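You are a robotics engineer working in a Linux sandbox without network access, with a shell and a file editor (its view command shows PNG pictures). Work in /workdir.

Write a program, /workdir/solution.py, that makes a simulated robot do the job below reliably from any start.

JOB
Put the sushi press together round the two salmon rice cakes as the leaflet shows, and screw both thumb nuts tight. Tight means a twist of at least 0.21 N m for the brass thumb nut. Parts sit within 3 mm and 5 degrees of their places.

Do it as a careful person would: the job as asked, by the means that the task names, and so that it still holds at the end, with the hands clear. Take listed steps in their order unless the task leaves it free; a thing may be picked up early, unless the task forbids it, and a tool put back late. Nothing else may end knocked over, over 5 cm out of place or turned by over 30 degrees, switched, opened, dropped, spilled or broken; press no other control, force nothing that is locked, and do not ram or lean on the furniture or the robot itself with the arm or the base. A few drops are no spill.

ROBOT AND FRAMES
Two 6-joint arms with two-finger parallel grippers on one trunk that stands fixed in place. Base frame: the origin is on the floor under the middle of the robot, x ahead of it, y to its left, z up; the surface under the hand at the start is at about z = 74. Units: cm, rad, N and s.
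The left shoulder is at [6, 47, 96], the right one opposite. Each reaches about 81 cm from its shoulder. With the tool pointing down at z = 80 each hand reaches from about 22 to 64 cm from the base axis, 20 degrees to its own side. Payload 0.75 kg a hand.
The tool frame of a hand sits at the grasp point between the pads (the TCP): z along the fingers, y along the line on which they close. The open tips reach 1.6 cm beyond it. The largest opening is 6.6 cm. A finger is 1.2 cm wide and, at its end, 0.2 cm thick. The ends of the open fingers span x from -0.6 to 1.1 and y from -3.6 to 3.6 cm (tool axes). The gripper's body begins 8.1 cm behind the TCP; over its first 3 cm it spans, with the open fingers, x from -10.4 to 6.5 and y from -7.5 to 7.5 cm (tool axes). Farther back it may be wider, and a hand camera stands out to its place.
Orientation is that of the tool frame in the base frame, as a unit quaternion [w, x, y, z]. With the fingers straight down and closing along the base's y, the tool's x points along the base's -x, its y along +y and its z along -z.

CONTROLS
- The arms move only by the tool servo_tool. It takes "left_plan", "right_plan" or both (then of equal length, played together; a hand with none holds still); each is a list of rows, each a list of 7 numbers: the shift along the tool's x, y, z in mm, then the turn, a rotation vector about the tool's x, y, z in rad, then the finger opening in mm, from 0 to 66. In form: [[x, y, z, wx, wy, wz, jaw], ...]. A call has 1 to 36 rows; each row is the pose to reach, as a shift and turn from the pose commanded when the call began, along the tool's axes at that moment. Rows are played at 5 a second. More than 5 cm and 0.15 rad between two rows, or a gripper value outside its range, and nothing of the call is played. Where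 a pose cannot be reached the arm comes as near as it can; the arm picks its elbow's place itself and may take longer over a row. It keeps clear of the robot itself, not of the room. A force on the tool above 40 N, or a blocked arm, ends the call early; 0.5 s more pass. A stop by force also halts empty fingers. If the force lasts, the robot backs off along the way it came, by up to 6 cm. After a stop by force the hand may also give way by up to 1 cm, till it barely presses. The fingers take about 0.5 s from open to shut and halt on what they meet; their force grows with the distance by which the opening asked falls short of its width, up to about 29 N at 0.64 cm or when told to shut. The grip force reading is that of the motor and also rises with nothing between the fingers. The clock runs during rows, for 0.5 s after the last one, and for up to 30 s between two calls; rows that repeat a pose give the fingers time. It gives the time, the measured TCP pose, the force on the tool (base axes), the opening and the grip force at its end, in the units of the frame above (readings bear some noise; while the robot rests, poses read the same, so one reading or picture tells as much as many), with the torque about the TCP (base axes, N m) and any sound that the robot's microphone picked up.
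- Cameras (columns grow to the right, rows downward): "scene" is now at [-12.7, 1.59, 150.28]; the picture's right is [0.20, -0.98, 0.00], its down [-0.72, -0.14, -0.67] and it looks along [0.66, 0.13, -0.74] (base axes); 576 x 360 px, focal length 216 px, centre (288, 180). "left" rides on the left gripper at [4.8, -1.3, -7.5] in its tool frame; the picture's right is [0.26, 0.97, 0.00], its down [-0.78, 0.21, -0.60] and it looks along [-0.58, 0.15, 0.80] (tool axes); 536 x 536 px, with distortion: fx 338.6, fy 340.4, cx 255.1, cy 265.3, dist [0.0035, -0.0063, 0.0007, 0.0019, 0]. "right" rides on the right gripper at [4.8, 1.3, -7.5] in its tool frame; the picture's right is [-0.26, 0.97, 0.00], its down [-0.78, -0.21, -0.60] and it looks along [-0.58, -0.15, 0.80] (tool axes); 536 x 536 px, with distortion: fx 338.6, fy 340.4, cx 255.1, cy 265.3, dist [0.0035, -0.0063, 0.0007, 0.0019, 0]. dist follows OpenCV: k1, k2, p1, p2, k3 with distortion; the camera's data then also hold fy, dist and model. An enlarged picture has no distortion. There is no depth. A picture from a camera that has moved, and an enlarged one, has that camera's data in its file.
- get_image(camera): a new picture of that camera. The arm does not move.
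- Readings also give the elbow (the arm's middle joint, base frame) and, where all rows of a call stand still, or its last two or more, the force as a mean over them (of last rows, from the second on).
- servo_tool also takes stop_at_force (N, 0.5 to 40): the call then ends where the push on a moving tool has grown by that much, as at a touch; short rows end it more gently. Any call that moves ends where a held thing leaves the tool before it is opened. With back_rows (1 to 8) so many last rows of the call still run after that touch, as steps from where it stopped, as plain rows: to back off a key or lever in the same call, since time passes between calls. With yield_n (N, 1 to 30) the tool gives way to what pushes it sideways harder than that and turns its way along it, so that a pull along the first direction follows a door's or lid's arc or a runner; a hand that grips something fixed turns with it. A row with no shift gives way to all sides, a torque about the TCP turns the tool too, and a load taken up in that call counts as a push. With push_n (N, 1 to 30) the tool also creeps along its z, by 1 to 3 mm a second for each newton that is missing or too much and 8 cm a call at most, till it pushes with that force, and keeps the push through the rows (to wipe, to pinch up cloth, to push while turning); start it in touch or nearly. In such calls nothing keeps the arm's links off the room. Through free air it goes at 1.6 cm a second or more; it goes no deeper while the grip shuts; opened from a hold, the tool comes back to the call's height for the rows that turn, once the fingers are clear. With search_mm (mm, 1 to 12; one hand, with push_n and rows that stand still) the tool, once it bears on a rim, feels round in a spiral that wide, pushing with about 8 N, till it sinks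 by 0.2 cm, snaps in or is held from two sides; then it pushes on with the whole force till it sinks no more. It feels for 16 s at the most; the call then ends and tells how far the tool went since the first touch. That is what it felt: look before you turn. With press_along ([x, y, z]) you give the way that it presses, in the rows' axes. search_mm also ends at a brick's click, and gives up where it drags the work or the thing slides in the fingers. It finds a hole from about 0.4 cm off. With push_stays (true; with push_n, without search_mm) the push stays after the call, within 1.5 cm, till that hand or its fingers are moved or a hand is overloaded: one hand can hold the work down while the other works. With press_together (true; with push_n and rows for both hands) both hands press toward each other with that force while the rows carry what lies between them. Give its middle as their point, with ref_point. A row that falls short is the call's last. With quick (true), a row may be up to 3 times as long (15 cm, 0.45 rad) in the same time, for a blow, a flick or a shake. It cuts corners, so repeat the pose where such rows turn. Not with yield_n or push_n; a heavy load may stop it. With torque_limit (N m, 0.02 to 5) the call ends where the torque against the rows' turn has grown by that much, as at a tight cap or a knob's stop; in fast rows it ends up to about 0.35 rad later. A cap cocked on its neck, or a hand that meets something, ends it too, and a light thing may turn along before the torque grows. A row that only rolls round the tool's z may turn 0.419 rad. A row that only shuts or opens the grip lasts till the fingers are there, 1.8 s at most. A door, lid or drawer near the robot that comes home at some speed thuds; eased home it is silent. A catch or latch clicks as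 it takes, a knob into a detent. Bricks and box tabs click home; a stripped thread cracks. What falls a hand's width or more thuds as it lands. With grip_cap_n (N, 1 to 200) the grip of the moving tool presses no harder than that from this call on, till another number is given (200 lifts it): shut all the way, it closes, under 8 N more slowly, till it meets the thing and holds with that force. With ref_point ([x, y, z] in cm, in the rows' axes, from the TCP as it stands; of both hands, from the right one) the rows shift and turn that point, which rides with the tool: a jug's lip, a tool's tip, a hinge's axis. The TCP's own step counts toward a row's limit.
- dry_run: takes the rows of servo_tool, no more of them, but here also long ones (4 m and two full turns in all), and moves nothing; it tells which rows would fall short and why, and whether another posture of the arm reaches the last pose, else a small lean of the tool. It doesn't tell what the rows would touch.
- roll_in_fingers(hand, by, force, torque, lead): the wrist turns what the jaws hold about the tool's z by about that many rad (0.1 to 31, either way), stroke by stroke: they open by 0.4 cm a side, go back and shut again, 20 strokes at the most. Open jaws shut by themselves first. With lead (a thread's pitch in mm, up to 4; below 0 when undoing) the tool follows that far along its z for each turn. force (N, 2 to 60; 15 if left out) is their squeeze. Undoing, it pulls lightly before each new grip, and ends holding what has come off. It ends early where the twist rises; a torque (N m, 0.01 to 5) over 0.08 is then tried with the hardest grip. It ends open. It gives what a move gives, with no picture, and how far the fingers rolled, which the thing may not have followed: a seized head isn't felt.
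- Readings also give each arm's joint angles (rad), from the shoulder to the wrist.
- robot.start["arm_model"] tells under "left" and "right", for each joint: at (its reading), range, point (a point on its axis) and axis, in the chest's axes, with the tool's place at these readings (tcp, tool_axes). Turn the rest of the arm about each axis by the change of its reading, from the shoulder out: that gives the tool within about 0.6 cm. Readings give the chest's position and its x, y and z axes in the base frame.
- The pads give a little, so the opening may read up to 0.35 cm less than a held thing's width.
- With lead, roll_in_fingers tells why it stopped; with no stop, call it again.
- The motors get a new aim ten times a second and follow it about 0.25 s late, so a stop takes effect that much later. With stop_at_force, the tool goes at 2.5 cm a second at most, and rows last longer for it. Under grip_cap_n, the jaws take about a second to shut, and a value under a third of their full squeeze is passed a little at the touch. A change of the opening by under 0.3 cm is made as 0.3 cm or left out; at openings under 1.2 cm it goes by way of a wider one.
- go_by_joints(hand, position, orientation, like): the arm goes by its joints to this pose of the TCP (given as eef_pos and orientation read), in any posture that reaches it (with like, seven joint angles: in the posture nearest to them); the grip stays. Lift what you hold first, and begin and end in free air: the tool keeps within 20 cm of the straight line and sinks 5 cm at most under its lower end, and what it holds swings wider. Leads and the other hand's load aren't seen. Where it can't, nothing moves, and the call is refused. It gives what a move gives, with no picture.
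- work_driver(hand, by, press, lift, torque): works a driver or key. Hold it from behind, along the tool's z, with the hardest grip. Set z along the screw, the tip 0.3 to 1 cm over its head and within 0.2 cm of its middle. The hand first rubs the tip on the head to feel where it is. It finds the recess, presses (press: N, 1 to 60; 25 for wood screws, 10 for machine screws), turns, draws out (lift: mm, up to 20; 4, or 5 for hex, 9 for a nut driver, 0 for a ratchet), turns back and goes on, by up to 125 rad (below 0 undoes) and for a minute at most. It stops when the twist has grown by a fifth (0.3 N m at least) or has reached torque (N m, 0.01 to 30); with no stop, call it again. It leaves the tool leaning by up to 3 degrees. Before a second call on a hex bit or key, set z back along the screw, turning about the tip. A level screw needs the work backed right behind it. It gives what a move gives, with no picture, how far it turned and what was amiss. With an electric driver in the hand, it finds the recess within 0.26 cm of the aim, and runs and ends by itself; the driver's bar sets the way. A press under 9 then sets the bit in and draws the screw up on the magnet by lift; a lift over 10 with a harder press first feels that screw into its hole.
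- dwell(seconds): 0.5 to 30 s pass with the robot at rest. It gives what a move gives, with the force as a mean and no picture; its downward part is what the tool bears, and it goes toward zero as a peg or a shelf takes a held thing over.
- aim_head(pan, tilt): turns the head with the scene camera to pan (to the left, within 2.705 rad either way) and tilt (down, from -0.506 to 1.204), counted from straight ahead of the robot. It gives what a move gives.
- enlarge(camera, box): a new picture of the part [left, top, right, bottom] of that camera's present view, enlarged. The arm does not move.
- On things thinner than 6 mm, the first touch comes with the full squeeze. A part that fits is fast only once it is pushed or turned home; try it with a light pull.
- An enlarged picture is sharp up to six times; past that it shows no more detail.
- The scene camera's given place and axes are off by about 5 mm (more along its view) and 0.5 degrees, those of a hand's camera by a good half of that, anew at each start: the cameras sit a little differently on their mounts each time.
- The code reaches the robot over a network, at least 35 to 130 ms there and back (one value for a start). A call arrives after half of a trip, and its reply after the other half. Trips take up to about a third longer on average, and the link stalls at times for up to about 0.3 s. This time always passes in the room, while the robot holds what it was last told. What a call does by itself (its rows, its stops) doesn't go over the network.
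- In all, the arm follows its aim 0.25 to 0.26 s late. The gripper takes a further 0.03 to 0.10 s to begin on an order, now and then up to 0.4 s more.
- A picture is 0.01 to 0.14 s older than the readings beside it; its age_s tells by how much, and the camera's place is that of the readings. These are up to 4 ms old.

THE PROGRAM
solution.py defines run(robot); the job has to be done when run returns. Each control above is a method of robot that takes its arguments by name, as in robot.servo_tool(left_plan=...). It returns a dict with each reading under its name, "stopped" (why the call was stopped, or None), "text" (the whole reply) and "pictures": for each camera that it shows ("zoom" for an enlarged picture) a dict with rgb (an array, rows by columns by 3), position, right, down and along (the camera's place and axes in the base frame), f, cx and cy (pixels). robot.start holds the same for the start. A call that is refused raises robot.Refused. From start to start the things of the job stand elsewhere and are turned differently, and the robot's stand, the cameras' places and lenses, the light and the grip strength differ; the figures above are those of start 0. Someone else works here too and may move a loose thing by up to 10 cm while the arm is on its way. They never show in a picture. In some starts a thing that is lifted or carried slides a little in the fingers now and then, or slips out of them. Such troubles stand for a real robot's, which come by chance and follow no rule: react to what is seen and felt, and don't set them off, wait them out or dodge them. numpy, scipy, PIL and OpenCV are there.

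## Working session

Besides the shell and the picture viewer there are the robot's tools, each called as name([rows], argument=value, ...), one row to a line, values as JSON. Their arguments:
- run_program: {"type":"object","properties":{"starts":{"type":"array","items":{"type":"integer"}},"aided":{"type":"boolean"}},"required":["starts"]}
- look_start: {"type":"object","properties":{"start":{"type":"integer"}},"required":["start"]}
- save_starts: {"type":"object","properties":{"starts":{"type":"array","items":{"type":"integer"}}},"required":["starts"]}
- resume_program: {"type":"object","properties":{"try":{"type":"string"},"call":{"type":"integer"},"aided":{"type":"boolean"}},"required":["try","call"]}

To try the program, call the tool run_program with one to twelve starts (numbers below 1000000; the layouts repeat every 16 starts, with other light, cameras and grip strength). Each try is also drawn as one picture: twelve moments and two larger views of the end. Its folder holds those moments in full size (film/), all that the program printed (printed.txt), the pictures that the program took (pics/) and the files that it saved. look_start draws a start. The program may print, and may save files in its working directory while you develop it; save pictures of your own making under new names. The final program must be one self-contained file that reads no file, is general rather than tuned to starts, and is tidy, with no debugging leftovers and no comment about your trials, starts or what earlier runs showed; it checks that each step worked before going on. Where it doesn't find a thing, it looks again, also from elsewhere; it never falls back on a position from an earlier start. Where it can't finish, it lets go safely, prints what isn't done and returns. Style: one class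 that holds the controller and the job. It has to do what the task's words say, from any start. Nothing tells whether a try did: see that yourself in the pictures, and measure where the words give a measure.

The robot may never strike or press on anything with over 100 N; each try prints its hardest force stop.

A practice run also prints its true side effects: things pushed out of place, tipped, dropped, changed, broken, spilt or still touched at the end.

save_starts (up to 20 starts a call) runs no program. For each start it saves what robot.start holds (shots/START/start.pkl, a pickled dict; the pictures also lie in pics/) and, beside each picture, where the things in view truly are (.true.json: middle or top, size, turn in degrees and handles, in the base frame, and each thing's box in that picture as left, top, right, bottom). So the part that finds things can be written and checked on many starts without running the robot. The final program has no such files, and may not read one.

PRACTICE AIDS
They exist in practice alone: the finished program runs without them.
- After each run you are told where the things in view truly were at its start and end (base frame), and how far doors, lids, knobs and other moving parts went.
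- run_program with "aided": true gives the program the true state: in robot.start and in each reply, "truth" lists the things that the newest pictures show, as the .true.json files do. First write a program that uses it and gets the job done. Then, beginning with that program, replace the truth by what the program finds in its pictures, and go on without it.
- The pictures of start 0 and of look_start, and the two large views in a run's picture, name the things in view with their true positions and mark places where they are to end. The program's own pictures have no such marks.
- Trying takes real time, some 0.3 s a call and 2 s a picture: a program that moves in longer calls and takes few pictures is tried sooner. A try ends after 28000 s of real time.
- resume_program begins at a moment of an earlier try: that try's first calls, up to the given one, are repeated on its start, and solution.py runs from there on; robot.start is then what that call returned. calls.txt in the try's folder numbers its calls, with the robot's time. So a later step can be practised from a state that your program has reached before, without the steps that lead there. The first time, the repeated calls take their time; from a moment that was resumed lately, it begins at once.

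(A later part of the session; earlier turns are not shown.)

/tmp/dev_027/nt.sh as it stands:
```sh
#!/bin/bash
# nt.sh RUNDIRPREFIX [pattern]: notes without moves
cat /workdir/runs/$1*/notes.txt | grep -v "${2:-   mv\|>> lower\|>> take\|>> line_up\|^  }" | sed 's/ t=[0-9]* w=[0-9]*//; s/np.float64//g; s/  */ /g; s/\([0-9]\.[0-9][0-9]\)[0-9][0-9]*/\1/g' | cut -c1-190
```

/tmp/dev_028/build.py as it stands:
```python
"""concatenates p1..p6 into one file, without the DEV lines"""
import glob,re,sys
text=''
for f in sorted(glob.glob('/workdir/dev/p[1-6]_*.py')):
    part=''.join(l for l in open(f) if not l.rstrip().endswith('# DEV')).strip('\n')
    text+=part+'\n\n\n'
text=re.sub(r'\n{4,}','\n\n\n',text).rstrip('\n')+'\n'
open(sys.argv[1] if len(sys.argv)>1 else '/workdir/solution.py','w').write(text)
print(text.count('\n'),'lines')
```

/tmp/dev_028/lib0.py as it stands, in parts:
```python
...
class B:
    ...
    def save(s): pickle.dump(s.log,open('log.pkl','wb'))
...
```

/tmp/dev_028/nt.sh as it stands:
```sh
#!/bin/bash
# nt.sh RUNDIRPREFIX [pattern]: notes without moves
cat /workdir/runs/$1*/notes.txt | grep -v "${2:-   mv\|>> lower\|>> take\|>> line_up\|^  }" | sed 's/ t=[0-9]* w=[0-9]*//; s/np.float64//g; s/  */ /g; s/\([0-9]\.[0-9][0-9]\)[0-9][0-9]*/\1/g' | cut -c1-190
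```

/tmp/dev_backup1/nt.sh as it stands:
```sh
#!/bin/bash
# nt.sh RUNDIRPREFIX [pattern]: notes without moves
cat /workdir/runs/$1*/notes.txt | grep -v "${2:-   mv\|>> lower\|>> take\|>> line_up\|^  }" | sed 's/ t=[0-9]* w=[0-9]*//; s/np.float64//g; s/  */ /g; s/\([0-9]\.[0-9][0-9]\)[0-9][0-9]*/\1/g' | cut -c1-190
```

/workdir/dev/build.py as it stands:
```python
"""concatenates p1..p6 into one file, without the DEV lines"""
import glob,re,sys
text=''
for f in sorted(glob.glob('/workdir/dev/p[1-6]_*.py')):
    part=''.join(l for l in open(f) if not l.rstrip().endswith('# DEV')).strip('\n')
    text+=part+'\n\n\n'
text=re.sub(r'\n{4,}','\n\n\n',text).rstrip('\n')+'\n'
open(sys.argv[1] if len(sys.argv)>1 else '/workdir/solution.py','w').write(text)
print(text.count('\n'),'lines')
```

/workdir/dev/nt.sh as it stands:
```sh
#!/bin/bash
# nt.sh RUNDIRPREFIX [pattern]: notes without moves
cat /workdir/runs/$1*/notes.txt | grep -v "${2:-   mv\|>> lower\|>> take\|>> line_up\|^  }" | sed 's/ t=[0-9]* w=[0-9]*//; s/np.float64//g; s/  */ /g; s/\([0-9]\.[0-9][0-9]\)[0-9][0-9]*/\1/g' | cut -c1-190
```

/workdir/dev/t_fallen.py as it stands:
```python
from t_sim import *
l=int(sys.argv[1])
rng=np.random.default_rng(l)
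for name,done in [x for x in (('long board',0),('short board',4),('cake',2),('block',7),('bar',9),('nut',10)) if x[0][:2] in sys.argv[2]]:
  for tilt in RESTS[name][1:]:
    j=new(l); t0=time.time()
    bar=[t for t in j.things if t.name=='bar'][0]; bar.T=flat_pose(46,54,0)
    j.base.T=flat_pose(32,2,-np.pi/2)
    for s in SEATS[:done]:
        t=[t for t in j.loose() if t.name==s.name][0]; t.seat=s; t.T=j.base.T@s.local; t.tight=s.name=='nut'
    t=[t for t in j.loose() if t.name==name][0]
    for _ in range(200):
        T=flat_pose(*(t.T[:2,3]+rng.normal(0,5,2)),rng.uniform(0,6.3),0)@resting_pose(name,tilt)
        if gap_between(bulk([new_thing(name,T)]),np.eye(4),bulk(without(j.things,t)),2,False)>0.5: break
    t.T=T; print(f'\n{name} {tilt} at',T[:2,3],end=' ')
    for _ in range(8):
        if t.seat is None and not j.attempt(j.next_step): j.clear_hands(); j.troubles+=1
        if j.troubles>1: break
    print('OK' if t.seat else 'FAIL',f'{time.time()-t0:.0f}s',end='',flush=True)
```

```bash
cd /workdir/dev
./nt.sh 029_start43 "^zzz" | grep -B12 -A6 "TROUBLE stopped in row 1" | cut -c1-200
```

```text
[27] look l hand [-0.05 0.3 0.02] [ 0.2 -0.3 0.3] part [ 0.04 0. -0.01] [-0.2 -0.1 -0. ] 1.0 222 obs [0. 0. 0.] [0. 0. 0.] 
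[27] >> lower left 
[28] mv l 1 want [ 0.06 -0.4 -0.3 ] err [-0.04 -0.05 -0.1 ] [-0.2 0.2 -0.4] F [-4. 0. -0.]
[29] mv l 1 want [ 0.04 0.05 -0.3 ] err [-0.04 -0.1 -0.05] [-0.2 0.3 0.3] F [-0. -0. 1.]
[30] mv l 1 want [ 0.04 0.1 -0.3 ] err [ 0.06 0.03 -0.06] [ 0.3 -0.3 -0.2] F [ 0. -0. 1.]
[31] mv l 1 want [-0.06 -0.03 -0.3 ] err [-0.09 -0.05 -0.07] [-0.2 0.2 -0.4] F [-4. -0. 1.]
[32] mv l 1 want [ 0.09 0.05 -0.3 ] err [-0.02 0.01 -0.09] [-0.1 0.2 -0. ] F [-2. -1. 1.]
[33] mv l 1 want [ 0.02 -0.01 -0.3 ] err [ 0.05 0.11 -0.12] [ 0.2 -0.1 0.3] F [-1. 0. 1.]
[34] mv l 1 want [-0.05 -0.11 -0.3 ] err [0.04 0.11 0.21] [ 0. -0.4 0.2] F [-0. 0. 11.]
[35] mv l 1 want [-0.04 -0.11 -0.3 ] err [0.06 0.12 0.28] [-0.1 -0.3 0.2] F [-9. -1. 17.]
[36] mv l 1 want [-0.06 -0.12 -0.3 ] err [0.08 0.12 0.28] [-0.1 -0. 0.2] F [-11. 0. 20.]
[37] TEXT servo_tool left joints allow a turn about the tool's z of: [2.96, -3.14] | stops so far: 1, the hardest at 40 N | stopped in row 1 (left hand): the force on the tool passed its lim
[37] TROUBLE stopped in row 1 (left hand): the force on the tool passed its limit at 40 N (the readings are from after the stop); the commanded pose is now the measured one ['put_down', 'set
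[37] >> free_hand right
[38] TEXT servo_tool right joints allow a turn about the tool's z of: [3.31, -2.79] | stops so far: 1, the hardest at 40 N
[38] >> free_hand left
[39] TEXT servo_tool left joints allow a turn about the tool's z of: [2.96, -3.14] | stops so far: 1, the hardest at 40 N
[41] mv l 5 want [ 0.03 -0.01 4. ] err [0.24 0.03 0.48] [ 0.1 -0.7 -0.1] F [ 0. 0. -3.]
[42] mv l 20 want [-22.34 -0.15 22.06] err [-0. -0.15 0.5 ] [ 0.3 -1.6 -0.1] F [3. 0. 0.]
```

```bash
cd /workdir/dev; ./nt.sh 029_start40 | awk -F'[][ ]' '$2>=385 && $2<=450' | cut -c1-210 | tail -32; ls ../runs/029_start40/ov | tail -4; ls ../runs/029_start41/ov | tail -3; ls ../runs/029_start40/snap | sort -n | tail -9 | tr '\n' ' '; python3 - <<'E'
from PIL import Image
import glob
W=Image.new('RGB',(1280,400))
for k,s in enumerate((40,41)):
    W.paste(Image.open(f'/workdir/runs/029_start{s}/film.png').crop((0,600,640,1000)),(640*k,0))
W.save('/tmp/m.png')
E
```

```text
[395] look r hand [-0.03 0.04 0.06] [-0. 0.1 0. ] part [-0.01 0. 0.02] [-0.1 -0.2 -0. ] 0.81 57 obs [-0.01 -0.01 -0.01] [-0. 0. -0.] 
[395] sink 0.15 left -0.23 off 0.22 [0. 0.]
[401] look r hand [ 0. -0.02 0.02] [-0. 0.1 0. ] part [0. 0. 0.04] [ 0. -0.2 -0. ] 0.84 56 obs [-0. -0.01 -0.01] [-0. -0. 0.1] 
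[410] look r hand [ 0.03 -0.03 -0.02] [-0.1 0. -0. ] part [ 0.01 -0.05 -0.06] [-1.2 -0.4 -0.4] 0.87 134 obs [ 0.01 0.01 -0. ] [-0.1 -0. 0.1] 
[410] seated [ 0.02 -0.08 -0.06 -1.19 -0.37 -0.38] 0.87
[418] scan 14 sh0.85 [('platter', [])]
[418] >> slide_base 
[420] look l hand [-0.04 -0.07 -0.07] [ 0.2 0. -0. ] 
[422] look l hand [-0.03 -0. -0.02] [-0.1 0.1 0.2] 
[425] look r hand [ 0.04 0.04 -0.09] [-0. -0.2 0.1] 
[427] look r hand [-0.02 -0.02 0.03] [ 0.1 0.1 -0. ] lo0.7
[431] grip left 1.64
[434] grip right 1.64
[449] TROUBLE the base is not to be seen ['take_stock', 'scan']
[449] >> free_hand right
[450] >> free_hand left
0420_look.jpg
0422_look.jpg
0425_look.jpg
0427_look.jpg
0197_look.jpg
0199_look.jpg
0207_look.jpg
425.pkl 427.pkl 449.pkl 455.pkl 461.pkl 467.pkl 473.pkl 479.pkl 485.pkl 
```

View /tmp/m.png

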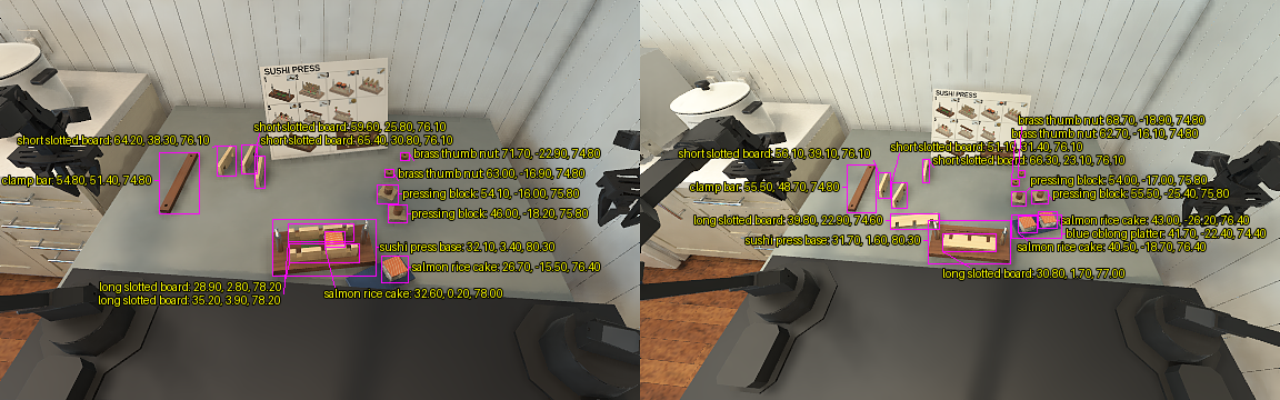

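```bash
cd /workdir; ls; ls dev; wc -l dev/p*.py
```

```text
dev
pics
runs
shots
solution.py
start0
D.pkl
__pycache__
build.py
colfit.py
colours.pkl
dbg.py
devjob.py
dim2.py
dimfit.py
ed.py
lib0.py
mont.py
nt.sh
old
p1_geom.py
p2_see.py
p3_find.py
p4_arm.py
p5_plan.py
p6_job.py
py
rep.sh
res.sh
t_acc.py
t_col.py
t_fallen.py
t_final.py
t_find.py
t_lag.py
t_map.py
t_plan.py
t_sim.py
t_sup.py
t_tip.py
x_an.py
x_c2.py
x_c3.py
x_c4.py
x_c5.py
x_cake.py
x_nut.py
x_step.py
x_truth.py
   323 dev/p1_geom.py
   328 dev/p2_see.py
   149 dev/p3_find.py
   132 dev/p4_arm.py
   289 dev/p5_plan.py
   723 dev/p6_job.py
  1944 total
```

```bash
cd /workdir; cat dev/p1*.py dev/p2*.py
```

```text
"""Assembles the sushi press with two arms.

Every part has a small 3-D model. The head camera finds the parts, and the hand cameras refine their
poses by fitting the models' edges to the pictures. One hand carries a part while the other watches it,
so that each part is lined up by what is seen and not by the joint readings. Units: cm, rad, N.
"""
from functools import lru_cache
from itertools import combinations, product
from types import SimpleNamespace as Record

import cv2
import numpy as np
from scipy.spatial import ConvexHull
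from scipy.spatial.transform import Rotation

# ---------------------------------------------------------------- poses

TABLE_Z = 74.0
TABLE_FRONT = 22.5
X, Y, Z = np.eye(3)


def turn(rotvec):
    return cv2.Rodrigues(np.asarray(rotvec, float))[0]


def rotvec_of(R):
    return Rotation.from_matrix(R[:3, :3]).as_rotvec()


def pose(p=(0, 0, 0), R=None):
    T = np.eye(4)
    T[:3, 3] = p
    if R is not None:
        T[:3, :3] = R
    return T


def flat_pose(x, y, yaw, z=TABLE_Z):
    return pose((x, y, z), turn(Z * yaw))


def inverse(T):
    return pose(-T[:3, :3].T @ T[:3, 3], T[:3, :3].T)


def carry(T, points):
    return np.asarray(points) @ T[:3, :3].T + T[:3, 3]


def shifted(T, shift):
    return pose(T[:3, 3] + shift, T[:3, :3])


def nudged(T, step, pivot=None):
    """T turned about pivot (else its origin) by step[3:] and shifted by step[:3], in world axes."""
    R, pivot = turn(step[3:]), T[:3, 3] if pivot is None else pivot
    return pose(pivot + R @ (T[:3, 3] - pivot) + step[:3], R @ T[:3, :3])


def difference(A, B):
    """The step that nudged() needs to bring B to A."""
    return np.r_[A[:3, 3] - B[:3, 3], rotvec_of(A[:3, :3] @ B[:3, :3].T)]


def line_of_poses(waypoints, step, swing=0.1):
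    """Poses along straight lines between the waypoints, the first one left out."""
    poses = []
    for A, B in zip(waypoints, waypoints[1:]):
        whole = difference(B, A)
        count = int(np.ceil(max(length(whole[:3]) / step, length(whole[3:]) / swing) - 1e-6))
        poses += [nudged(A, whole * (i + 1) / count) for i in range(count)]
    return poses or [waypoints[-1]]


def yaw_of(T):
    return np.arctan2(T[1, 0], T[0, 0])


def tilt_of(T):
    return np.arccos(np.clip(T[2, 2], -1, 1))


def wrap(angle, period=2 * np.pi):
    return (angle + period / 2) % period - period / 2


def unit(v):
    v = np.asarray(v, float)
    return v / np.maximum(np.linalg.norm(v, axis=-1, keepdims=True), 1e-9)


def length(v):
    return float(np.linalg.norm(v))


# ---------------------------------------------------------------- models

GREY, PINE, CHERRY, LEAF, SALMON, BLUE, BRASS, BLACK, PAPER, STEEL, RICE = range(11)
CORNER, MARK, BARREL = range(3)
MOST_PLANES = 14

BASE_TOP, GROOVE_Y, GROOVE_FLOOR, LEAF_X = 2.35, 3.2, 1.75, 3.2
POST_X, POST_RADIUS, POST_SHOULDER, STUD_TOP = 11.21, 0.85, 9.2, 12.6
SLOT_X, BOARD_THICKNESS, LONG_HEIGHT, SHORT_HEIGHT = 6.41, 1.21, 4.79, 4.18
CAKE_SIDE, CAKE_HEIGHT, KNOB_RADIUS, BAR_WIDTH, BAR_HEIGHT = 4.72, 3.2, 1.29, 3.0, 1.58
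NUT_RADIUS, NUT_HEIGHT, NUT_SEAT, THREAD_LENGTH, THREAD_PITCH = 1.46, 1.6, 10.93, 0.77, 0.125
TIP_X, TIP_Z, FULL_OPENING = 0.39, 1.49, 6.6


def edge_rows(a, b, n1, n2, material, kind=CORNER, radius=0.0, beyond=-1):
    """Points along the edge a-b, with the two faces' normals (for a mark: the face's, and the way out)."""
    a, b = np.asarray(a, float), np.asarray(b, float)
    count = max(1, round(length(b - a) / 0.2))
    shares = (np.arange(count) + 0.5) / count
    rest = np.r_[unit(b - a), n1, n2, radius, kind, material, beyond, length(b - a) / count]
    return np.c_[a + shares[:, None] * (b - a), np.tile(rest, (count, 1))]


def sides(outline):
    """Start, end and outward normal of each side of an anticlockwise outline."""
    a = np.asarray(outline, float)
    b = np.roll(a, -1, axis=0)
    return a, b, unit(b - a)[:, ::-1] * [1, -1]


def oblong(x0, x1, y0, y1):
    return [(x0, y0), (x1, y0), (x1, y1), (x0, y1)]


def ring(x, radius, count):
    angles = np.arange(count) * 2 * np.pi / count
    return np.c_[x + radius * np.cos(angles), radius * np.sin(angles)]


def hull(corners, material):
    """A convex solid: its planes, and its edges as two corners with the normals of the faces that meet there."""
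    corners = np.asarray(corners, float)
    planes = np.unique(ConvexHull(corners).equations.round(6) + 0.0, axis=0) * [1, 1, 1, -1]
    touch = np.abs(corners @ planes[:, :3].T - planes[:, 3]) < 1e-3
    edges = [(corners[i], corners[j], *planes[touch[i] & touch[j], :3][:2])
             for i, j in combinations(range(len(corners)), 2) if np.sum(touch[i] & touch[j]) > 1]
    return Record(corners=corners, planes=planes, edges=edges, material=material)


def prism(outline, low, high, material, axes=(X, Y, Z)):
    flat = np.asarray(outline, float) @ axes[:2]
    return hull(np.r_[flat + low * axes[2], flat + high * axes[2]], material)


def prism_edges(outline, low, high, material, radius=0.0, axes=(X, Y, Z), upright=True):
    a, b, normals = (part @ axes[:2] for part in sides(outline))
    rows = []
    for i in range(len(a)):
        for level, cap in ((low, -axes[2]), (high, axes[2])):
            rows.append(edge_rows(a[i] + level * axes[2], b[i] + level * axes[2], cap, normals[i], material, radius=radius))
        if upright and normals[i - 1] @ (b[i] - a[i]) < 0:
            rows.append(edge_rows(a[i] + low * axes[2], a[i] + high * axes[2], normals[i - 1], normals[i], material,
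                                  radius=radius))
    return rows


def mark_edges(outline, level, material, beyond, face=Z):
    """The outline of a patch or a hole on a level face. A hole has the material of what lies beyond it."""
    return [edge_rows((*a, level), (*b, level), face, (*normal, 0), material, MARK, beyond=beyond)
            for a, b, normal in zip(*sides(outline))]


def barrel_edges(x, radius, low, high, material):
    return [edge_rows((x, 0, start), (x, 0, end), X, Y, material, BARREL, radius)
            for start, end in ((low, high), (high, low))]


def model(solids, edges=(), symmetry=np.pi):
    """Solids for hiding and touching, and edges for matching with pictures."""
    rows = np.concatenate([np.zeros((0, 17)), *edges])
    skin = np.concatenate([np.linspace(a, b, 2 + int(length(b - a) / 0.7)) for s in solids for a, b, *_ in s.edges]
                          + [[s.corners.mean(axis=0)] for s in solids])
    low, high = skin.min(axis=0), skin.max(axis=0)
    return Record(solids=solids, planes=np.array([np.resize(s.planes, (MOST_PLANES, 4)) for s in solids]),
                  materials=np.array([s.material for s in solids]), skin=np.unique(skin.round(2), axis=0),
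                  low=low, high=high, middle=(low + high) / 2, reach=length(high - low) / 2, symmetry=symmetry,
                  point=rows[:, 0:3], tangent=rows[:, 3:6], n1=rows[:, 6:9], n2=rows[:, 9:12], radius=rows[:, 12],
                  kind=rows[:, 13].astype(int), material=rows[:, 14].astype(int), beyond=rows[:, 15].astype(int),
                  span=rows[:, 16])


def base_model():
    plate = oblong(-13.5, 13.5, -6, 6)
    solids, edges = [prism(plate, 0, BASE_TOP, CHERRY)], prism_edges(plate, 0.05, BASE_TOP - 0.08, CHERRY, 0.03)
    for side in (-1, 1):
        post, leaf = side * POST_X, oblong(side * LEAF_X - 2.4, side * LEAF_X + 2.4, -2.42, 2.42)
        solids += [prism(leaf, BASE_TOP - 0.2, BASE_TOP + 0.005, LEAF),
                   prism(ring(post, POST_RADIUS, 8), BASE_TOP, POST_SHOULDER, STEEL),
                   prism(ring(post, 0.38, 8), POST_SHOULDER, STUD_TOP, STEEL)]
        edges += mark_edges(leaf, BASE_TOP, LEAF, CHERRY)
        edges += mark_edges(oblong(-9, 9, side * GROOVE_Y - 0.78, side * GROOVE_Y + 0.78), BASE_TOP, CHERRY, CHERRY)
        edges += barrel_edges(post, POST_RADIUS, BASE_TOP + 1, POST_SHOULDER, STEEL)
        edges += barrel_edges(post, 0.37, POST_SHOULDER + 0.3, STUD_TOP - 0.2, STEEL)
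        edges += prism_edges(ring(post, POST_RADIUS, 16), 0, POST_SHOULDER, STEEL, upright=False)[1::2]
        edges += prism_edges(ring(post, 0.31, 12), 0, STUD_TOP, STEEL, upright=False)[1::2]
    return model(solids, edges)


def board_model(half, height, slots, depth, slots_up):
    axes, slot, chamfer, thick = (X, Z, Y), 0.655, 0.16, BOARD_THICKNESS / 2
    outline, ends = [(-half, 0), (half, 0), (half, height)], [half]
    for x in sorted(slots, reverse=True):
        outline += [(x + slot + chamfer, height), (x + slot, height - chamfer), (x + slot, height - depth),
                    (x - slot, height - depth), (x - slot, height - chamfer), (x - slot - chamfer, height)]
        ends += [x + slot, x - slot]
    outline.append((-half, height))
    ends.append(-half)
    pieces = [oblong(-half, half, 0, height - depth)]
    pieces += [oblong(ends[i + 1], ends[i], 0, height) for i in range(0, len(ends), 2)]
    if not slots_up:
        outline, *pieces = ([(x, height - z) for x, z in reversed(shape)] for shape in [outline, *pieces])
    return model([prism(piece, -thick, thick, PINE, axes) for piece in pieces],
                 prism_edges(outline, -thick, thick, PINE, 0.04, axes))


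def bar_model():
    plank = oblong(-13, 13, -BAR_WIDTH / 2, BAR_WIDTH / 2)
    edges = prism_edges(plank, 0, BAR_HEIGHT, CHERRY, 0.03)
    for x, (level, face) in product((-POST_X, POST_X), ((0, -Z), (BAR_HEIGHT, Z))):
        edges += mark_edges(ring(x, 0.48, 16), level, CHERRY, CHERRY, face)
    return model([prism(plank, 0, BAR_HEIGHT, CHERRY)], edges)


def block_model():
    square, plate, top = oblong(-2.5, 2.5, -2.5, 2.5), 1.19, 3.5
    return model([prism(square, 0, plate, PINE), prism(ring(0, KNOB_RADIUS, 12), plate, top, CHERRY)],
                 prism_edges(square, 0, plate, PINE, 0.04) + barrel_edges(0, KNOB_RADIUS, plate, top - 0.1, CHERRY)
                 + prism_edges(ring(0, KNOB_RADIUS, 32), plate, top, CHERRY, 0.03, upright=False), np.pi / 2)


def cake_model(size=(CAKE_SIDE, CAKE_SIDE)):
    salmon, rice = (oblong(-x, x, -y, y) for x, y in (np.array(size) / 2, np.minimum(np.add(size, 0.14), CAKE_SIDE) / 2))
    level, grains = CAKE_HEIGHT - 0.49, prism_edges(rice, 0.2, CAKE_HEIGHT - 0.8, RICE, 0.1)
    return model([prism(rice, 0, level, RICE), prism(salmon, level, CAKE_HEIGHT, SALMON)],
                 prism_edges(salmon, level, CAKE_HEIGHT, SALMON, 0.15) + grains[0::3] + grains[2::3], np.pi / 2)


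def nut_model():
    boss, neck = 0.37, 0.85
    return model([prism(ring(0, NUT_RADIUS, 12), boss, NUT_HEIGHT, BRASS), prism(ring(0, neck, 8), 0, boss, BRASS)],
                 prism_edges(ring(0, NUT_RADIUS, 36), boss, NUT_HEIGHT, BRASS, upright=False)
                 + prism_edges(ring(0, neck, 20), 0, boss, BRASS, upright=False)[::2]
                 + barrel_edges(0, NUT_RADIUS, boss, NUT_HEIGHT, BRASS) + barrel_edges(0, neck, 0, boss, BRASS)
                 + mark_edges(ring(0, 0.4, 16), NUT_HEIGHT, BRASS, BRASS) + mark_edges(ring(0, 0.4, 16), 0, BRASS, BRASS, -Z), 0.0)


def finger_model(side):
    """A wedge in the tool's frame, with the inside of its tip at y = 0."""
    def section(back):
        return [(x, side * y, TIP_Z - back) for x in (TIP_X - 0.495 - 0.36 * back, TIP_X + 0.495 + 0.188 * back)
                for y in (0.1 * back, 0.176 + 0.484 * back)]

    root = [(x, side * y, TIP_Z - 9) for x in (-3, 3) for y in (0.9, 2.7)]
    return model([hull(section(0) + section(4.8), BLACK), hull(section(4.8) + root, BLACK)],
                 [edge_rows(*edge, BLACK) for edge in hull(section(0) + section(2.5), BLACK).edges
                  if max(edge[0][2], edge[1][2]) > 0])


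def palm_model():
    boxes = [(-2.6, 2.6, -7.5, 7.5, -11.3, -7.8), (-3.6, 3.2, -3.2, 3.2, -22, -10), (-11, -3, -2.3, 2.3, -14.7, -9.3),
             (2, 6.6, -2.2, 2.2, -10, -7.6)]
    return model([prism(oblong(*box[:4]), *box[4:], BLACK) for box in boxes])


def plain_model(outline, low, high, material, radius=0.0, axes=(X, Y, Z)):
    return model([prism(outline, low, high, material, axes)], prism_edges(outline, low, high, material, radius, axes))


MODELS = {
    "base": base_model(), "bar": bar_model(), "block": block_model(), "cake": cake_model(), "nut": nut_model(),
    "long board": board_model(8.78, LONG_HEIGHT, (-SLOT_X, 0, SLOT_X), 2.18, True),
    "short board": board_model(5.37, SHORT_HEIGHT, (-GROOVE_Y, GROOVE_Y), 2.12, False),
    "platter": plain_model(oblong(-8.25, 8.25, -3.9, 3.9), 0, 0.8, BLUE, 0.15),
    "leaflet": plain_model([(-9.65, 0), (9.65, 0), (0, 26.5)], -21, 21, PAPER, axes=(Y, Z, X)),
    "finger+": finger_model(1), "finger-": finger_model(-1), "palm": palm_model(),
}


def new_thing(name, T):
    return Record(name=name, model=MODELS[name], T=T, seat=None, tight=False, support=0.0, seen=0, merit=0.0)


def middle_of(thing):
    return carry(thing.T, thing.model.middle)


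def gripper_things(T, opening):
    return [new_thing(name, T @ pose(Y * side * opening / 2))
            for name, side in (("finger+", 1), ("finger-", -1), ("palm", 0))]


def bulk(things):
    """The things as one obstacle: points on their edges, and the planes of their solids."""
    planes = []
    for thing in things:
        normals = thing.model.planes[..., :3] @ thing.T[:3, :3].T
        planes.append(np.dstack([normals, thing.model.planes[..., 3] + normals @ thing.T[:3, 3]]))
    corners = [carry(thing.T, solid.corners) for thing in things for solid in thing.model.solids]
    return Record(points=np.concatenate([carry(thing.T, thing.model.skin) for thing in things]),
                  planes=np.concatenate(planes), low=np.array([c.min(axis=0) for c in corners]),
                  high=np.array([c.max(axis=0) for c in corners]))


def gap_to_points(body, points, far):
    gap = far
    points = points[np.all((points > body.low.min(axis=0) - far) & (points < body.high.max(axis=0) + far), axis=1)]
    if len(points):
        for i in np.flatnonzero(np.all((body.low < points.max(axis=0) + far) & (body.high > points.min(axis=0) - far), axis=1)):
            gap = min(gap, np.min(np.max(body.planes[i, :, :3] @ points.T - body.planes[i, :, 3:], axis=0)))
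    return gap


def gap_between(mover, T, fixed, far=3.0, table=True):
    """The least distance, up to far, from a bulk at pose T to a fixed bulk and the table."""
    points = carry(T, mover.points)
    gap = min(gap_to_points(fixed, points, far), gap_to_points(mover, carry(inverse(T), fixed.points), far))
    return min(gap, points[:, 2].min() - TABLE_Z) if table else gap
from p1_geom import *  # DEV
# ---------------------------------------------------------------- pictures

# For each colour: mean, spread and correlations of log(R/G), log(B/G) and log brightness, against the table's grey.
COLOURS = [
    (GREY, (0.0, 0.0, -0.1), (0.03, 0.03, 0.25), (-0.5, 0.0, 0.0)),
    (PINE, (0.14, -0.21, 0.0), (0.035, 0.048, 0.35), (-0.6, -0.25, 0.4)),
    (CHERRY, (0.36, -0.24, -0.5), (0.055, 0.055, 0.32), (-0.65, 0.05, 0.25)),
    (LEAF, (-0.38, -0.6, -0.38), (0.07, 0.09, 0.25), (0.6, 0.2, 0.2)),
< truncated lines 333-376 >
..., cv2.CV_32FC1)
        rgb = cv2.remap(rgb, *maps, cv2.INTER_LINEAR, borderMode=cv2.BORDER_REPLICATE)
    return Record(camera=camera, focal=np.diag(K)[:2], centre=K[:2, 2] - 0.5, size=np.array(rgb.shape[1::-1]),
                  rgb=cv2.GaussianBlur(rgb, (0, 0), 0.7), odds=None)


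def project(view, points):
    """Pixels and depths of world points."""
    local = (points - view.camera.T[:3, 3]) @ view.camera.T[:3, :3]
    return local[..., :2] / np.maximum(local[..., 2:], 0.5) * view.focal + view.centre, local[..., 2]


def rays(view, pixels):
    local = (np.asarray(pixels, float) - view.centre) / view.focal
    return np.concatenate([local, np.ones_like(local[..., :1])], axis=-1) @ view.camera.T[:3, :3].T


def on_level(view, pixels, z):
    eye, way = view.camera.T[:3, 3], rays(view, pixels)
    return eye + way * ((z - eye[2]) / np.minimum(way[..., 2:], -1e-3))


def in_picture(view, pixels, margin=0):
    return np.all((pixels >= margin) & (pixels <= view.size - 1 - margin), axis=-1)


def odds_at(view, material, pixels):
    at = np.clip(np.rint(pixels), 0, view.size - 1).astype(int)
    return view.odds[material, at[..., 1], at[..., 0]]


def table_white(view, things, known=None):
    """The colour of the bare table in this picture, or the known one where too little of it shows."""
    grid = np.stack(np.meshgrid(np.arange(4, view.size[0], 12), np.arange(4, view.size[1], 12)), axis=-1).reshape(-1, 2)
    spots = on_level(view, grid, TABLE_Z)
    bare = (spots[:, 0] > TABLE_FRONT + 2) & (spots[:, 0] < 80) & (np.abs(spots[:, 1]) < 55)
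    bare &= np.isinf(first_hit(view.camera.T[:3, 3], spots, things)[0])
    seen = view.rgb[grid[bare, 1], grid[bare, 0]]
    if known is None:
        known = np.median(seen[seen.sum(axis=1) > 0.6 * np.percentile(seen.sum(axis=1), 75)], axis=0)
    white = known
    for tolerance in (0.15, 0.08):
        features = colour_features(seen, white)
        like = (np.abs(features[:, :2]).max(axis=1) < tolerance) & (features[:, 2] > -0.5)
        if like.sum() < 60:
            return known
        white = np.median(seen[like], axis=0)
    return white


def first_hit(eye, targets, things, inset=0.0):
    """Where each ray from eye through a target first meets a thing (1 is the target), and the material there.

    The things count as smaller by inset, which may differ from thing to thing (rows) and from ray to ray.
    """
    nearest, material = np.full(len(targets), np.inf), np.full(len(targets), GREY)
    ways = unit(targets - eye)
    for thing, shrink in zip(things, np.broadcast_to(inset, (len(things), len(targets)))):
        shape, middle = thing.model, middle_of(thing) - eye
        near = np.flatnonzero(middle @ middle - (ways @ middle) ** 2 < shape.reach ** 2)
        if not len(near):
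            continue
        planes = shape.planes[:, :max(len(s.planes) for s in shape.solids)]
        rate = planes[..., :3] @ ((targets[near] - eye) @ thing.T[:3, :3]).T
        rate[np.abs(rate) < 1e-9] = 1e-9
        cross = ((planes[..., 3] - planes[..., :3] @ carry(inverse(thing.T), eye))[..., None] - shrink[near]) / rate
        enter, leave = np.where(rate < 0, cross, -np.inf).max(axis=1), np.where(rate > 0, cross, np.inf).min(axis=1)
        enter[(enter >= leave) | (enter < 0.05)] = np.inf
        which, reach = enter.argmin(axis=0), enter.min(axis=0)
        closer = reach < nearest[near]
        nearest[near[closer]], material[near[closer]] = reach[closer], shape.materials[which[closer]]
    return nearest, material


def dot(a, b):
    return np.einsum("ij,ij->i", a, b)


def visible_edges(view, subjects, things, spacing=5.0):
    """Points on the edges of the subjects that should show, with the materials inside and outside of them."""
    def joined(key, convert=lambda thing, values: values):
        return np.concatenate([convert(thing, getattr(thing.model, key)) for thing in subjects])

    eye = view.camera.T[:3, 3]
    owner = np.repeat(np.arange(len(subjects)), [len(thing.model.point) for thing in subjects])
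    point = joined("point", lambda thing, values: carry(thing.T, values))
    pixel, depth = project(view, point)
    ahead = (depth > 2) & in_picture(view, pixel, -20)
    owner, point = owner[ahead], point[ahead]
    tangent, n1, n2 = (joined(key, lambda thing, values: values @ thing.T[:3, :3].T)[ahead] for key in ("tangent", "n1", "n2"))
    radius, kind, material, beyond, span = (joined(key)[ahead] for key in ("radius", "kind", "material", "beyond", "span"))
    sight = unit(eye - point)
    face1, face2, bend = dot(n1, sight), dot(n2, sight), dot(n1, n2)
    corner, mark, barrel = (kind == k for k in (CORNER, MARK, BARREL))
    crease = corner & (face1 > 0) & (face2 > 0)
    across = unit(np.cross(tangent, sight))
    lit = np.where((n1[:, 2] > n2[:, 2])[:, None], n2 - n1, n1 - n2)
    outward = np.where(mark[:, None], n2, np.where(crease[:, None], lit, n1 + n2))
    across *= np.where(barrel | (dot(across, outward) > 0), 1, -1)[:, None]
    point = point - (corner * radius / (1 + bend + 1e-6))[:, None] * (n1 + n2)
    point += radius[:, None] * np.where(crease[:, None], unit(n1 + n2), across)
    pixel, depth = project(view, point)
    run = project(view, point + tangent * span[:, None])[0] - pixel
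    shown = barrel | (mark & (face1 > 0.15)) | (corner & (np.maximum(face1, face2) > 0))
    shown &= ~crease | ((np.minimum(face1, face2) > 0.15) & (bend < 0.5) & (material != BLACK))
    shown &= in_picture(view, pixel, 4)
    passed = np.floor(np.cumsum(np.linalg.norm(run, axis=1) * shown) / spacing)
    keep = np.flatnonzero(shown & (np.diff(passed, prepend=-1) > 0))
    own = np.array([[thing is subject for subject in subjects] for thing in things])[:, owner[keep]]
    keep = keep[first_hit(eye, point[keep], things, np.where(own, 0.06, -0.2))[0] > 1 - 0.1 / depth[keep]]
    normal = unit(run[keep])[:, ::-1] * [1, -1]
    normal *= np.sign(dot(normal, project(view, point[keep] + 0.05 * across[keep])[0] - pixel[keep]))[:, None]
    inside, outside = material[keep], first_hit(eye, eye + rays(view, pixel[keep] + 3 * normal), things)[1]
    outside = np.where(mark[keep], beyond[keep], np.where(crease[keep], inside, outside))
    step = np.where(mark[keep] & (inside == outside), 1, 0) - (crease & (np.abs(n1[:, 2] - n2[:, 2]) > 0.7))[keep]
    return Record(view=view, owner=owner[keep], point=point[keep], pixel=pixel[keep], normal=normal, inside=inside,
                  outside=outside, step=step, outline=(inside != outside) & (outside != BLACK) & (inside < STEEL),
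                  crosswise=np.abs(joined("tangent")[ahead][keep, 0]) < 0.5)


def match_edges(edges, reach):
    """Gives each edge point the likeliest edge in the picture along its normal, and a weight for it."""
    view, steps = edges.view, np.arange(-reach - 4, reach + 5)
    line = (edges.pixel[:, None] + steps[:, None] * edges.normal[:, None]).astype(np.float32)
    colour = np.sqrt(cv2.remap(view.rgb, line[..., 0], line[..., 1], cv2.INTER_LINEAR, borderMode=cv2.BORDER_REPLICATE))
    slope = colour[:, 4:-2] - colour[:, 2:-4]
    brighter = slope.sum(axis=2) * edges.step[:, None]
    strength = np.where(edges.step[:, None] != 0, np.maximum(brighter, 0) / 3 ** 0.5, np.linalg.norm(slope, axis=2))
    own, other = odds_at(view, edges.inside[:, None], line), odds_at(view, edges.outside[:, None], line)
    black = odds_at(view, BLACK, line) * ~np.isin(edges.inside, (STEEL, BLACK))[:, None]
    hole = (edges.step > 0)[:, None]
    own = np.where(hole, own + black, own)
    plain = ((edges.outside != edges.inside) & (edges.inside < STEEL))[:, None]
    other = np.where(plain, np.maximum(other, 0.5 * (1 - own) - 0.2 * black), other)
    suits = (own[:, :-8] + own[:, 1:-7] + own[:, 2:-6]) * (other[:, 6:-2] + other[:, 7:-1] + other[:, 8:]) / 9
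    before, peak, after = strength[:, :-2], strength[:, 1:-1], strength[:, 2:]
    quality = (peak >= before) * (peak > after) * peak ** 2 / (peak ** 2 + 0.6 ** 2) * suits
    quality *= in_picture(view, line[:, 4:-4], 2) & (edges.outside != BLACK)[:, None]
    best = np.argmax(quality * np.sqrt(peak) * np.exp(-0.5 * (steps[4:-4] / (0.7 * reach)) ** 2), axis=1)
    at = (np.arange(len(best)), best)
    fraction = 0.5 * (before[at] - after[at]) / np.minimum(before[at] - 2 * peak[at] + after[at], -1e-6)
    edges.found = edges.pixel + (best - reach + np.clip(fraction, -0.5, 0.5))[:, None] * edges.normal
    edges.weight = np.where(quality[at] > 0.1, quality[at], 0) * np.where(edges.inside == edges.outside, 0.5, 1.0)
    edges.hidden = (black[:, reach:reach + 9].max(axis=1) > 0.6) & ~hole[:, 0]


# ---------------------------------------------------------------- fitting models to pictures

def among(item, items):
    return any(item is other for other in items)


def without(items, *unwanted):
    return [item for item in items if not among(item, unwanted)]


def place(things, poses):
    for thing, T in zip(things, poses):
        thing.T = T


def covariance_of(spread, axes=np.eye(3)):
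    both = np.kron(np.eye(2), axes)
    return both @ np.diag(np.square(spread) + 1e-10) @ both.T


def on_table(shift, swing):
    return covariance_of([shift, shift, 0, 0, 0, swing])


def freedom(bodies, pivot, covariance):
    """Lets cameras and things move as one, about a pivot, by about as much as the covariance says."""
    return Record(bodies=bodies, pivot=np.array(pivot), covariance=covariance, total=np.zeros(6))


def use_freedom(free, step):
    for body in free.bodies:
        body.T = nudged(body.T, step, free.pivot + free.total[:3])
    free.total = free.total + step


def pixel_gain(edges, subjects, free, directions):
    """How far each edge point moves along a direction in the picture for each of a freedom's six steps."""
    view = edges.view
    pixel, depth = project(view, edges.point)
    gain = np.c_[directions * view.focal, -dot(directions, pixel - view.centre)] / depth[:, None] @ view.camera.T[:3, :3].T
    sign = np.array([among(thing, free.bodies) for thing in subjects], float)[edges.owner] - among(view.camera, free.bodies)
    return sign[:, None] * np.c_[gain, np.cross(edges.point - free.pivot - free.total[:3], gain)]


def align_coarsely(views, subjects, things, free):
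    """Searches one freedom for the step that lays the outlines best on their colours."""
    parts = []
    for view in views:
        edges = visible_edges(view, subjects, things, 9.0)
        gain = np.stack([pixel_gain(edges, subjects, free, np.tile(axis, (len(edges.point), 1))) for axis in np.eye(2)], axis=1)
        use = np.flatnonzero(edges.outline & gain.any(axis=(1, 2)))
        use = use[::1 + len(use) // 100]
        parts.append((view, edges.inside[use], edges.pixel[use], edges.normal[use], gain[use].reshape(-1, 6)))
    root, dice = np.linalg.cholesky(free.covariance), np.random.default_rng(0)
    best = np.zeros((1, 6))
    for scale, band in ((1.3, 7), (0.5, 5), (0.2, 4), (0.08, 3)):
        draws = np.r_[best, np.repeat(best, 600 // len(best), axis=0) + scale * dice.standard_normal((600, 6))]
        score = -0.5 * np.sum(draws ** 2, axis=1)
        for view, inside, pixel, normal, gain in parts:
            at = pixel + (draws @ root.T @ gain.T).reshape(len(draws), -1, 2)
            contrast = odds_at(view, inside, at - band * normal) - odds_at(view, inside, at + band * normal)
            score += np.sum(contrast * in_picture(view, at), axis=1)
        best = draws[np.argsort(-score)[:6]]
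    use_freedom(free, root @ best[0])


def rate_support(subjects, matches):
    """Gives each subject .seen, the number of its outline points that should show, and .support, the share found.

    The crosswise edges are also counted alone, since the long ones still match when a thing has shifted lengthwise.
    """
    counts = np.zeros((4, len(subjects)))
    for edges in matches:
        good = (edges.weight > 0.1) & (np.abs(edges.miss) < edges.noise)
        for row, (among_them, chosen) in zip(counts, product((True, edges.crosswise), (good, good | ~edges.hidden))):
            row += np.bincount(edges.owner, edges.outline & among_them & chosen, len(subjects))
    for thing, (found, expected, found_across, expected_across) in zip(subjects, counts.T):
        thing.seen, thing.support = expected, min(found / max(expected, 1), (found_across + 2) / (expected_across + 2) + 0.25)
        thing.counts = (found, expected, found_across, expected_across)  # DEV


def fit(views, subjects, things, freedoms, reaches=(9, 6, 4, 3)):
    """Uses the freedoms to lay the subjects' edges on those in the pictures."""
    stiffness = np.zeros((6 * len(freedoms),) * 2)
    for i, free in enumerate(freedoms):
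        stiffness[6 * i:6 * i + 6, 6 * i:6 * i + 6] = np.linalg.inv(free.covariance)
    for reach in reaches:
        matches = [edges for edges in (visible_edges(view, subjects, things, 5.0 if reach < 6 else 8.0) for view in views)
                   if len(edges.point)]
        for edges in matches:
            match_edges(edges, reach)
            edges.gain = np.hstack([pixel_gain(edges, subjects, free, edges.normal) for free in freedoms])
            edges.noise = np.hypot(1.5, 0.06 * edges.view.focal[0] / project(edges.view, edges.point)[1])
            edges.miss = edges.offset = dot(edges.found - edges.pixel, edges.normal)
        for scale in (0.6, 0.45, 0.35, 0.25):
            normal, pull = stiffness.copy(), -stiffness @ np.concatenate([free.total for free in freedoms])
            for edges in matches:
                tolerance = np.maximum(scale * reach, 0.6 * edges.noise)
                weighted = edges.gain.T * (edges.weight / (1 + (edges.miss / tolerance) ** 2) ** 2 / edges.noise ** 2)
                normal, pull = normal + weighted @ edges.gain, pull + weighted @ edges.offset
            step = np.linalg.solve(normal, pull)
            for edges in matches:
                edges.miss = edges.offset - edges.gain @ step
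        for i, free in enumerate(freedoms):
            use_freedom(free, step[6 * i:6 * i + 6])
    remaining = np.linalg.inv(normal)
    for i, free in enumerate(freedoms):
        free.remaining = remaining[6 * i:6 * i + 6, 6 * i:6 * i + 6]
    rate_support(subjects, matches)
    return matches


def track(views, group, things, pivot, covariance):
    """Finds things that move as one near their poses, searching farther where the first doesn't show there.

    Gives a freedom for a last fit.
    """
    start, tried = [thing.T for thing in group], []
    for scale in (0, 1, 3):
        place(group, start)
        free = freedom(group, pivot, covariance * max(scale, 1) ** 2)
        if scale:
            align_coarsely(views, group, things, free)
        fit(views, group, things, [free], (9, 6, 4))
        tried.append((group[0].support - 0.04 * scale, [thing.T for thing in group], free))
        if group[0].support > 0.85:
            break
    _, poses, free = max(tried, key=lambda entry: entry[0])
    place(group, poses)
    return free
```

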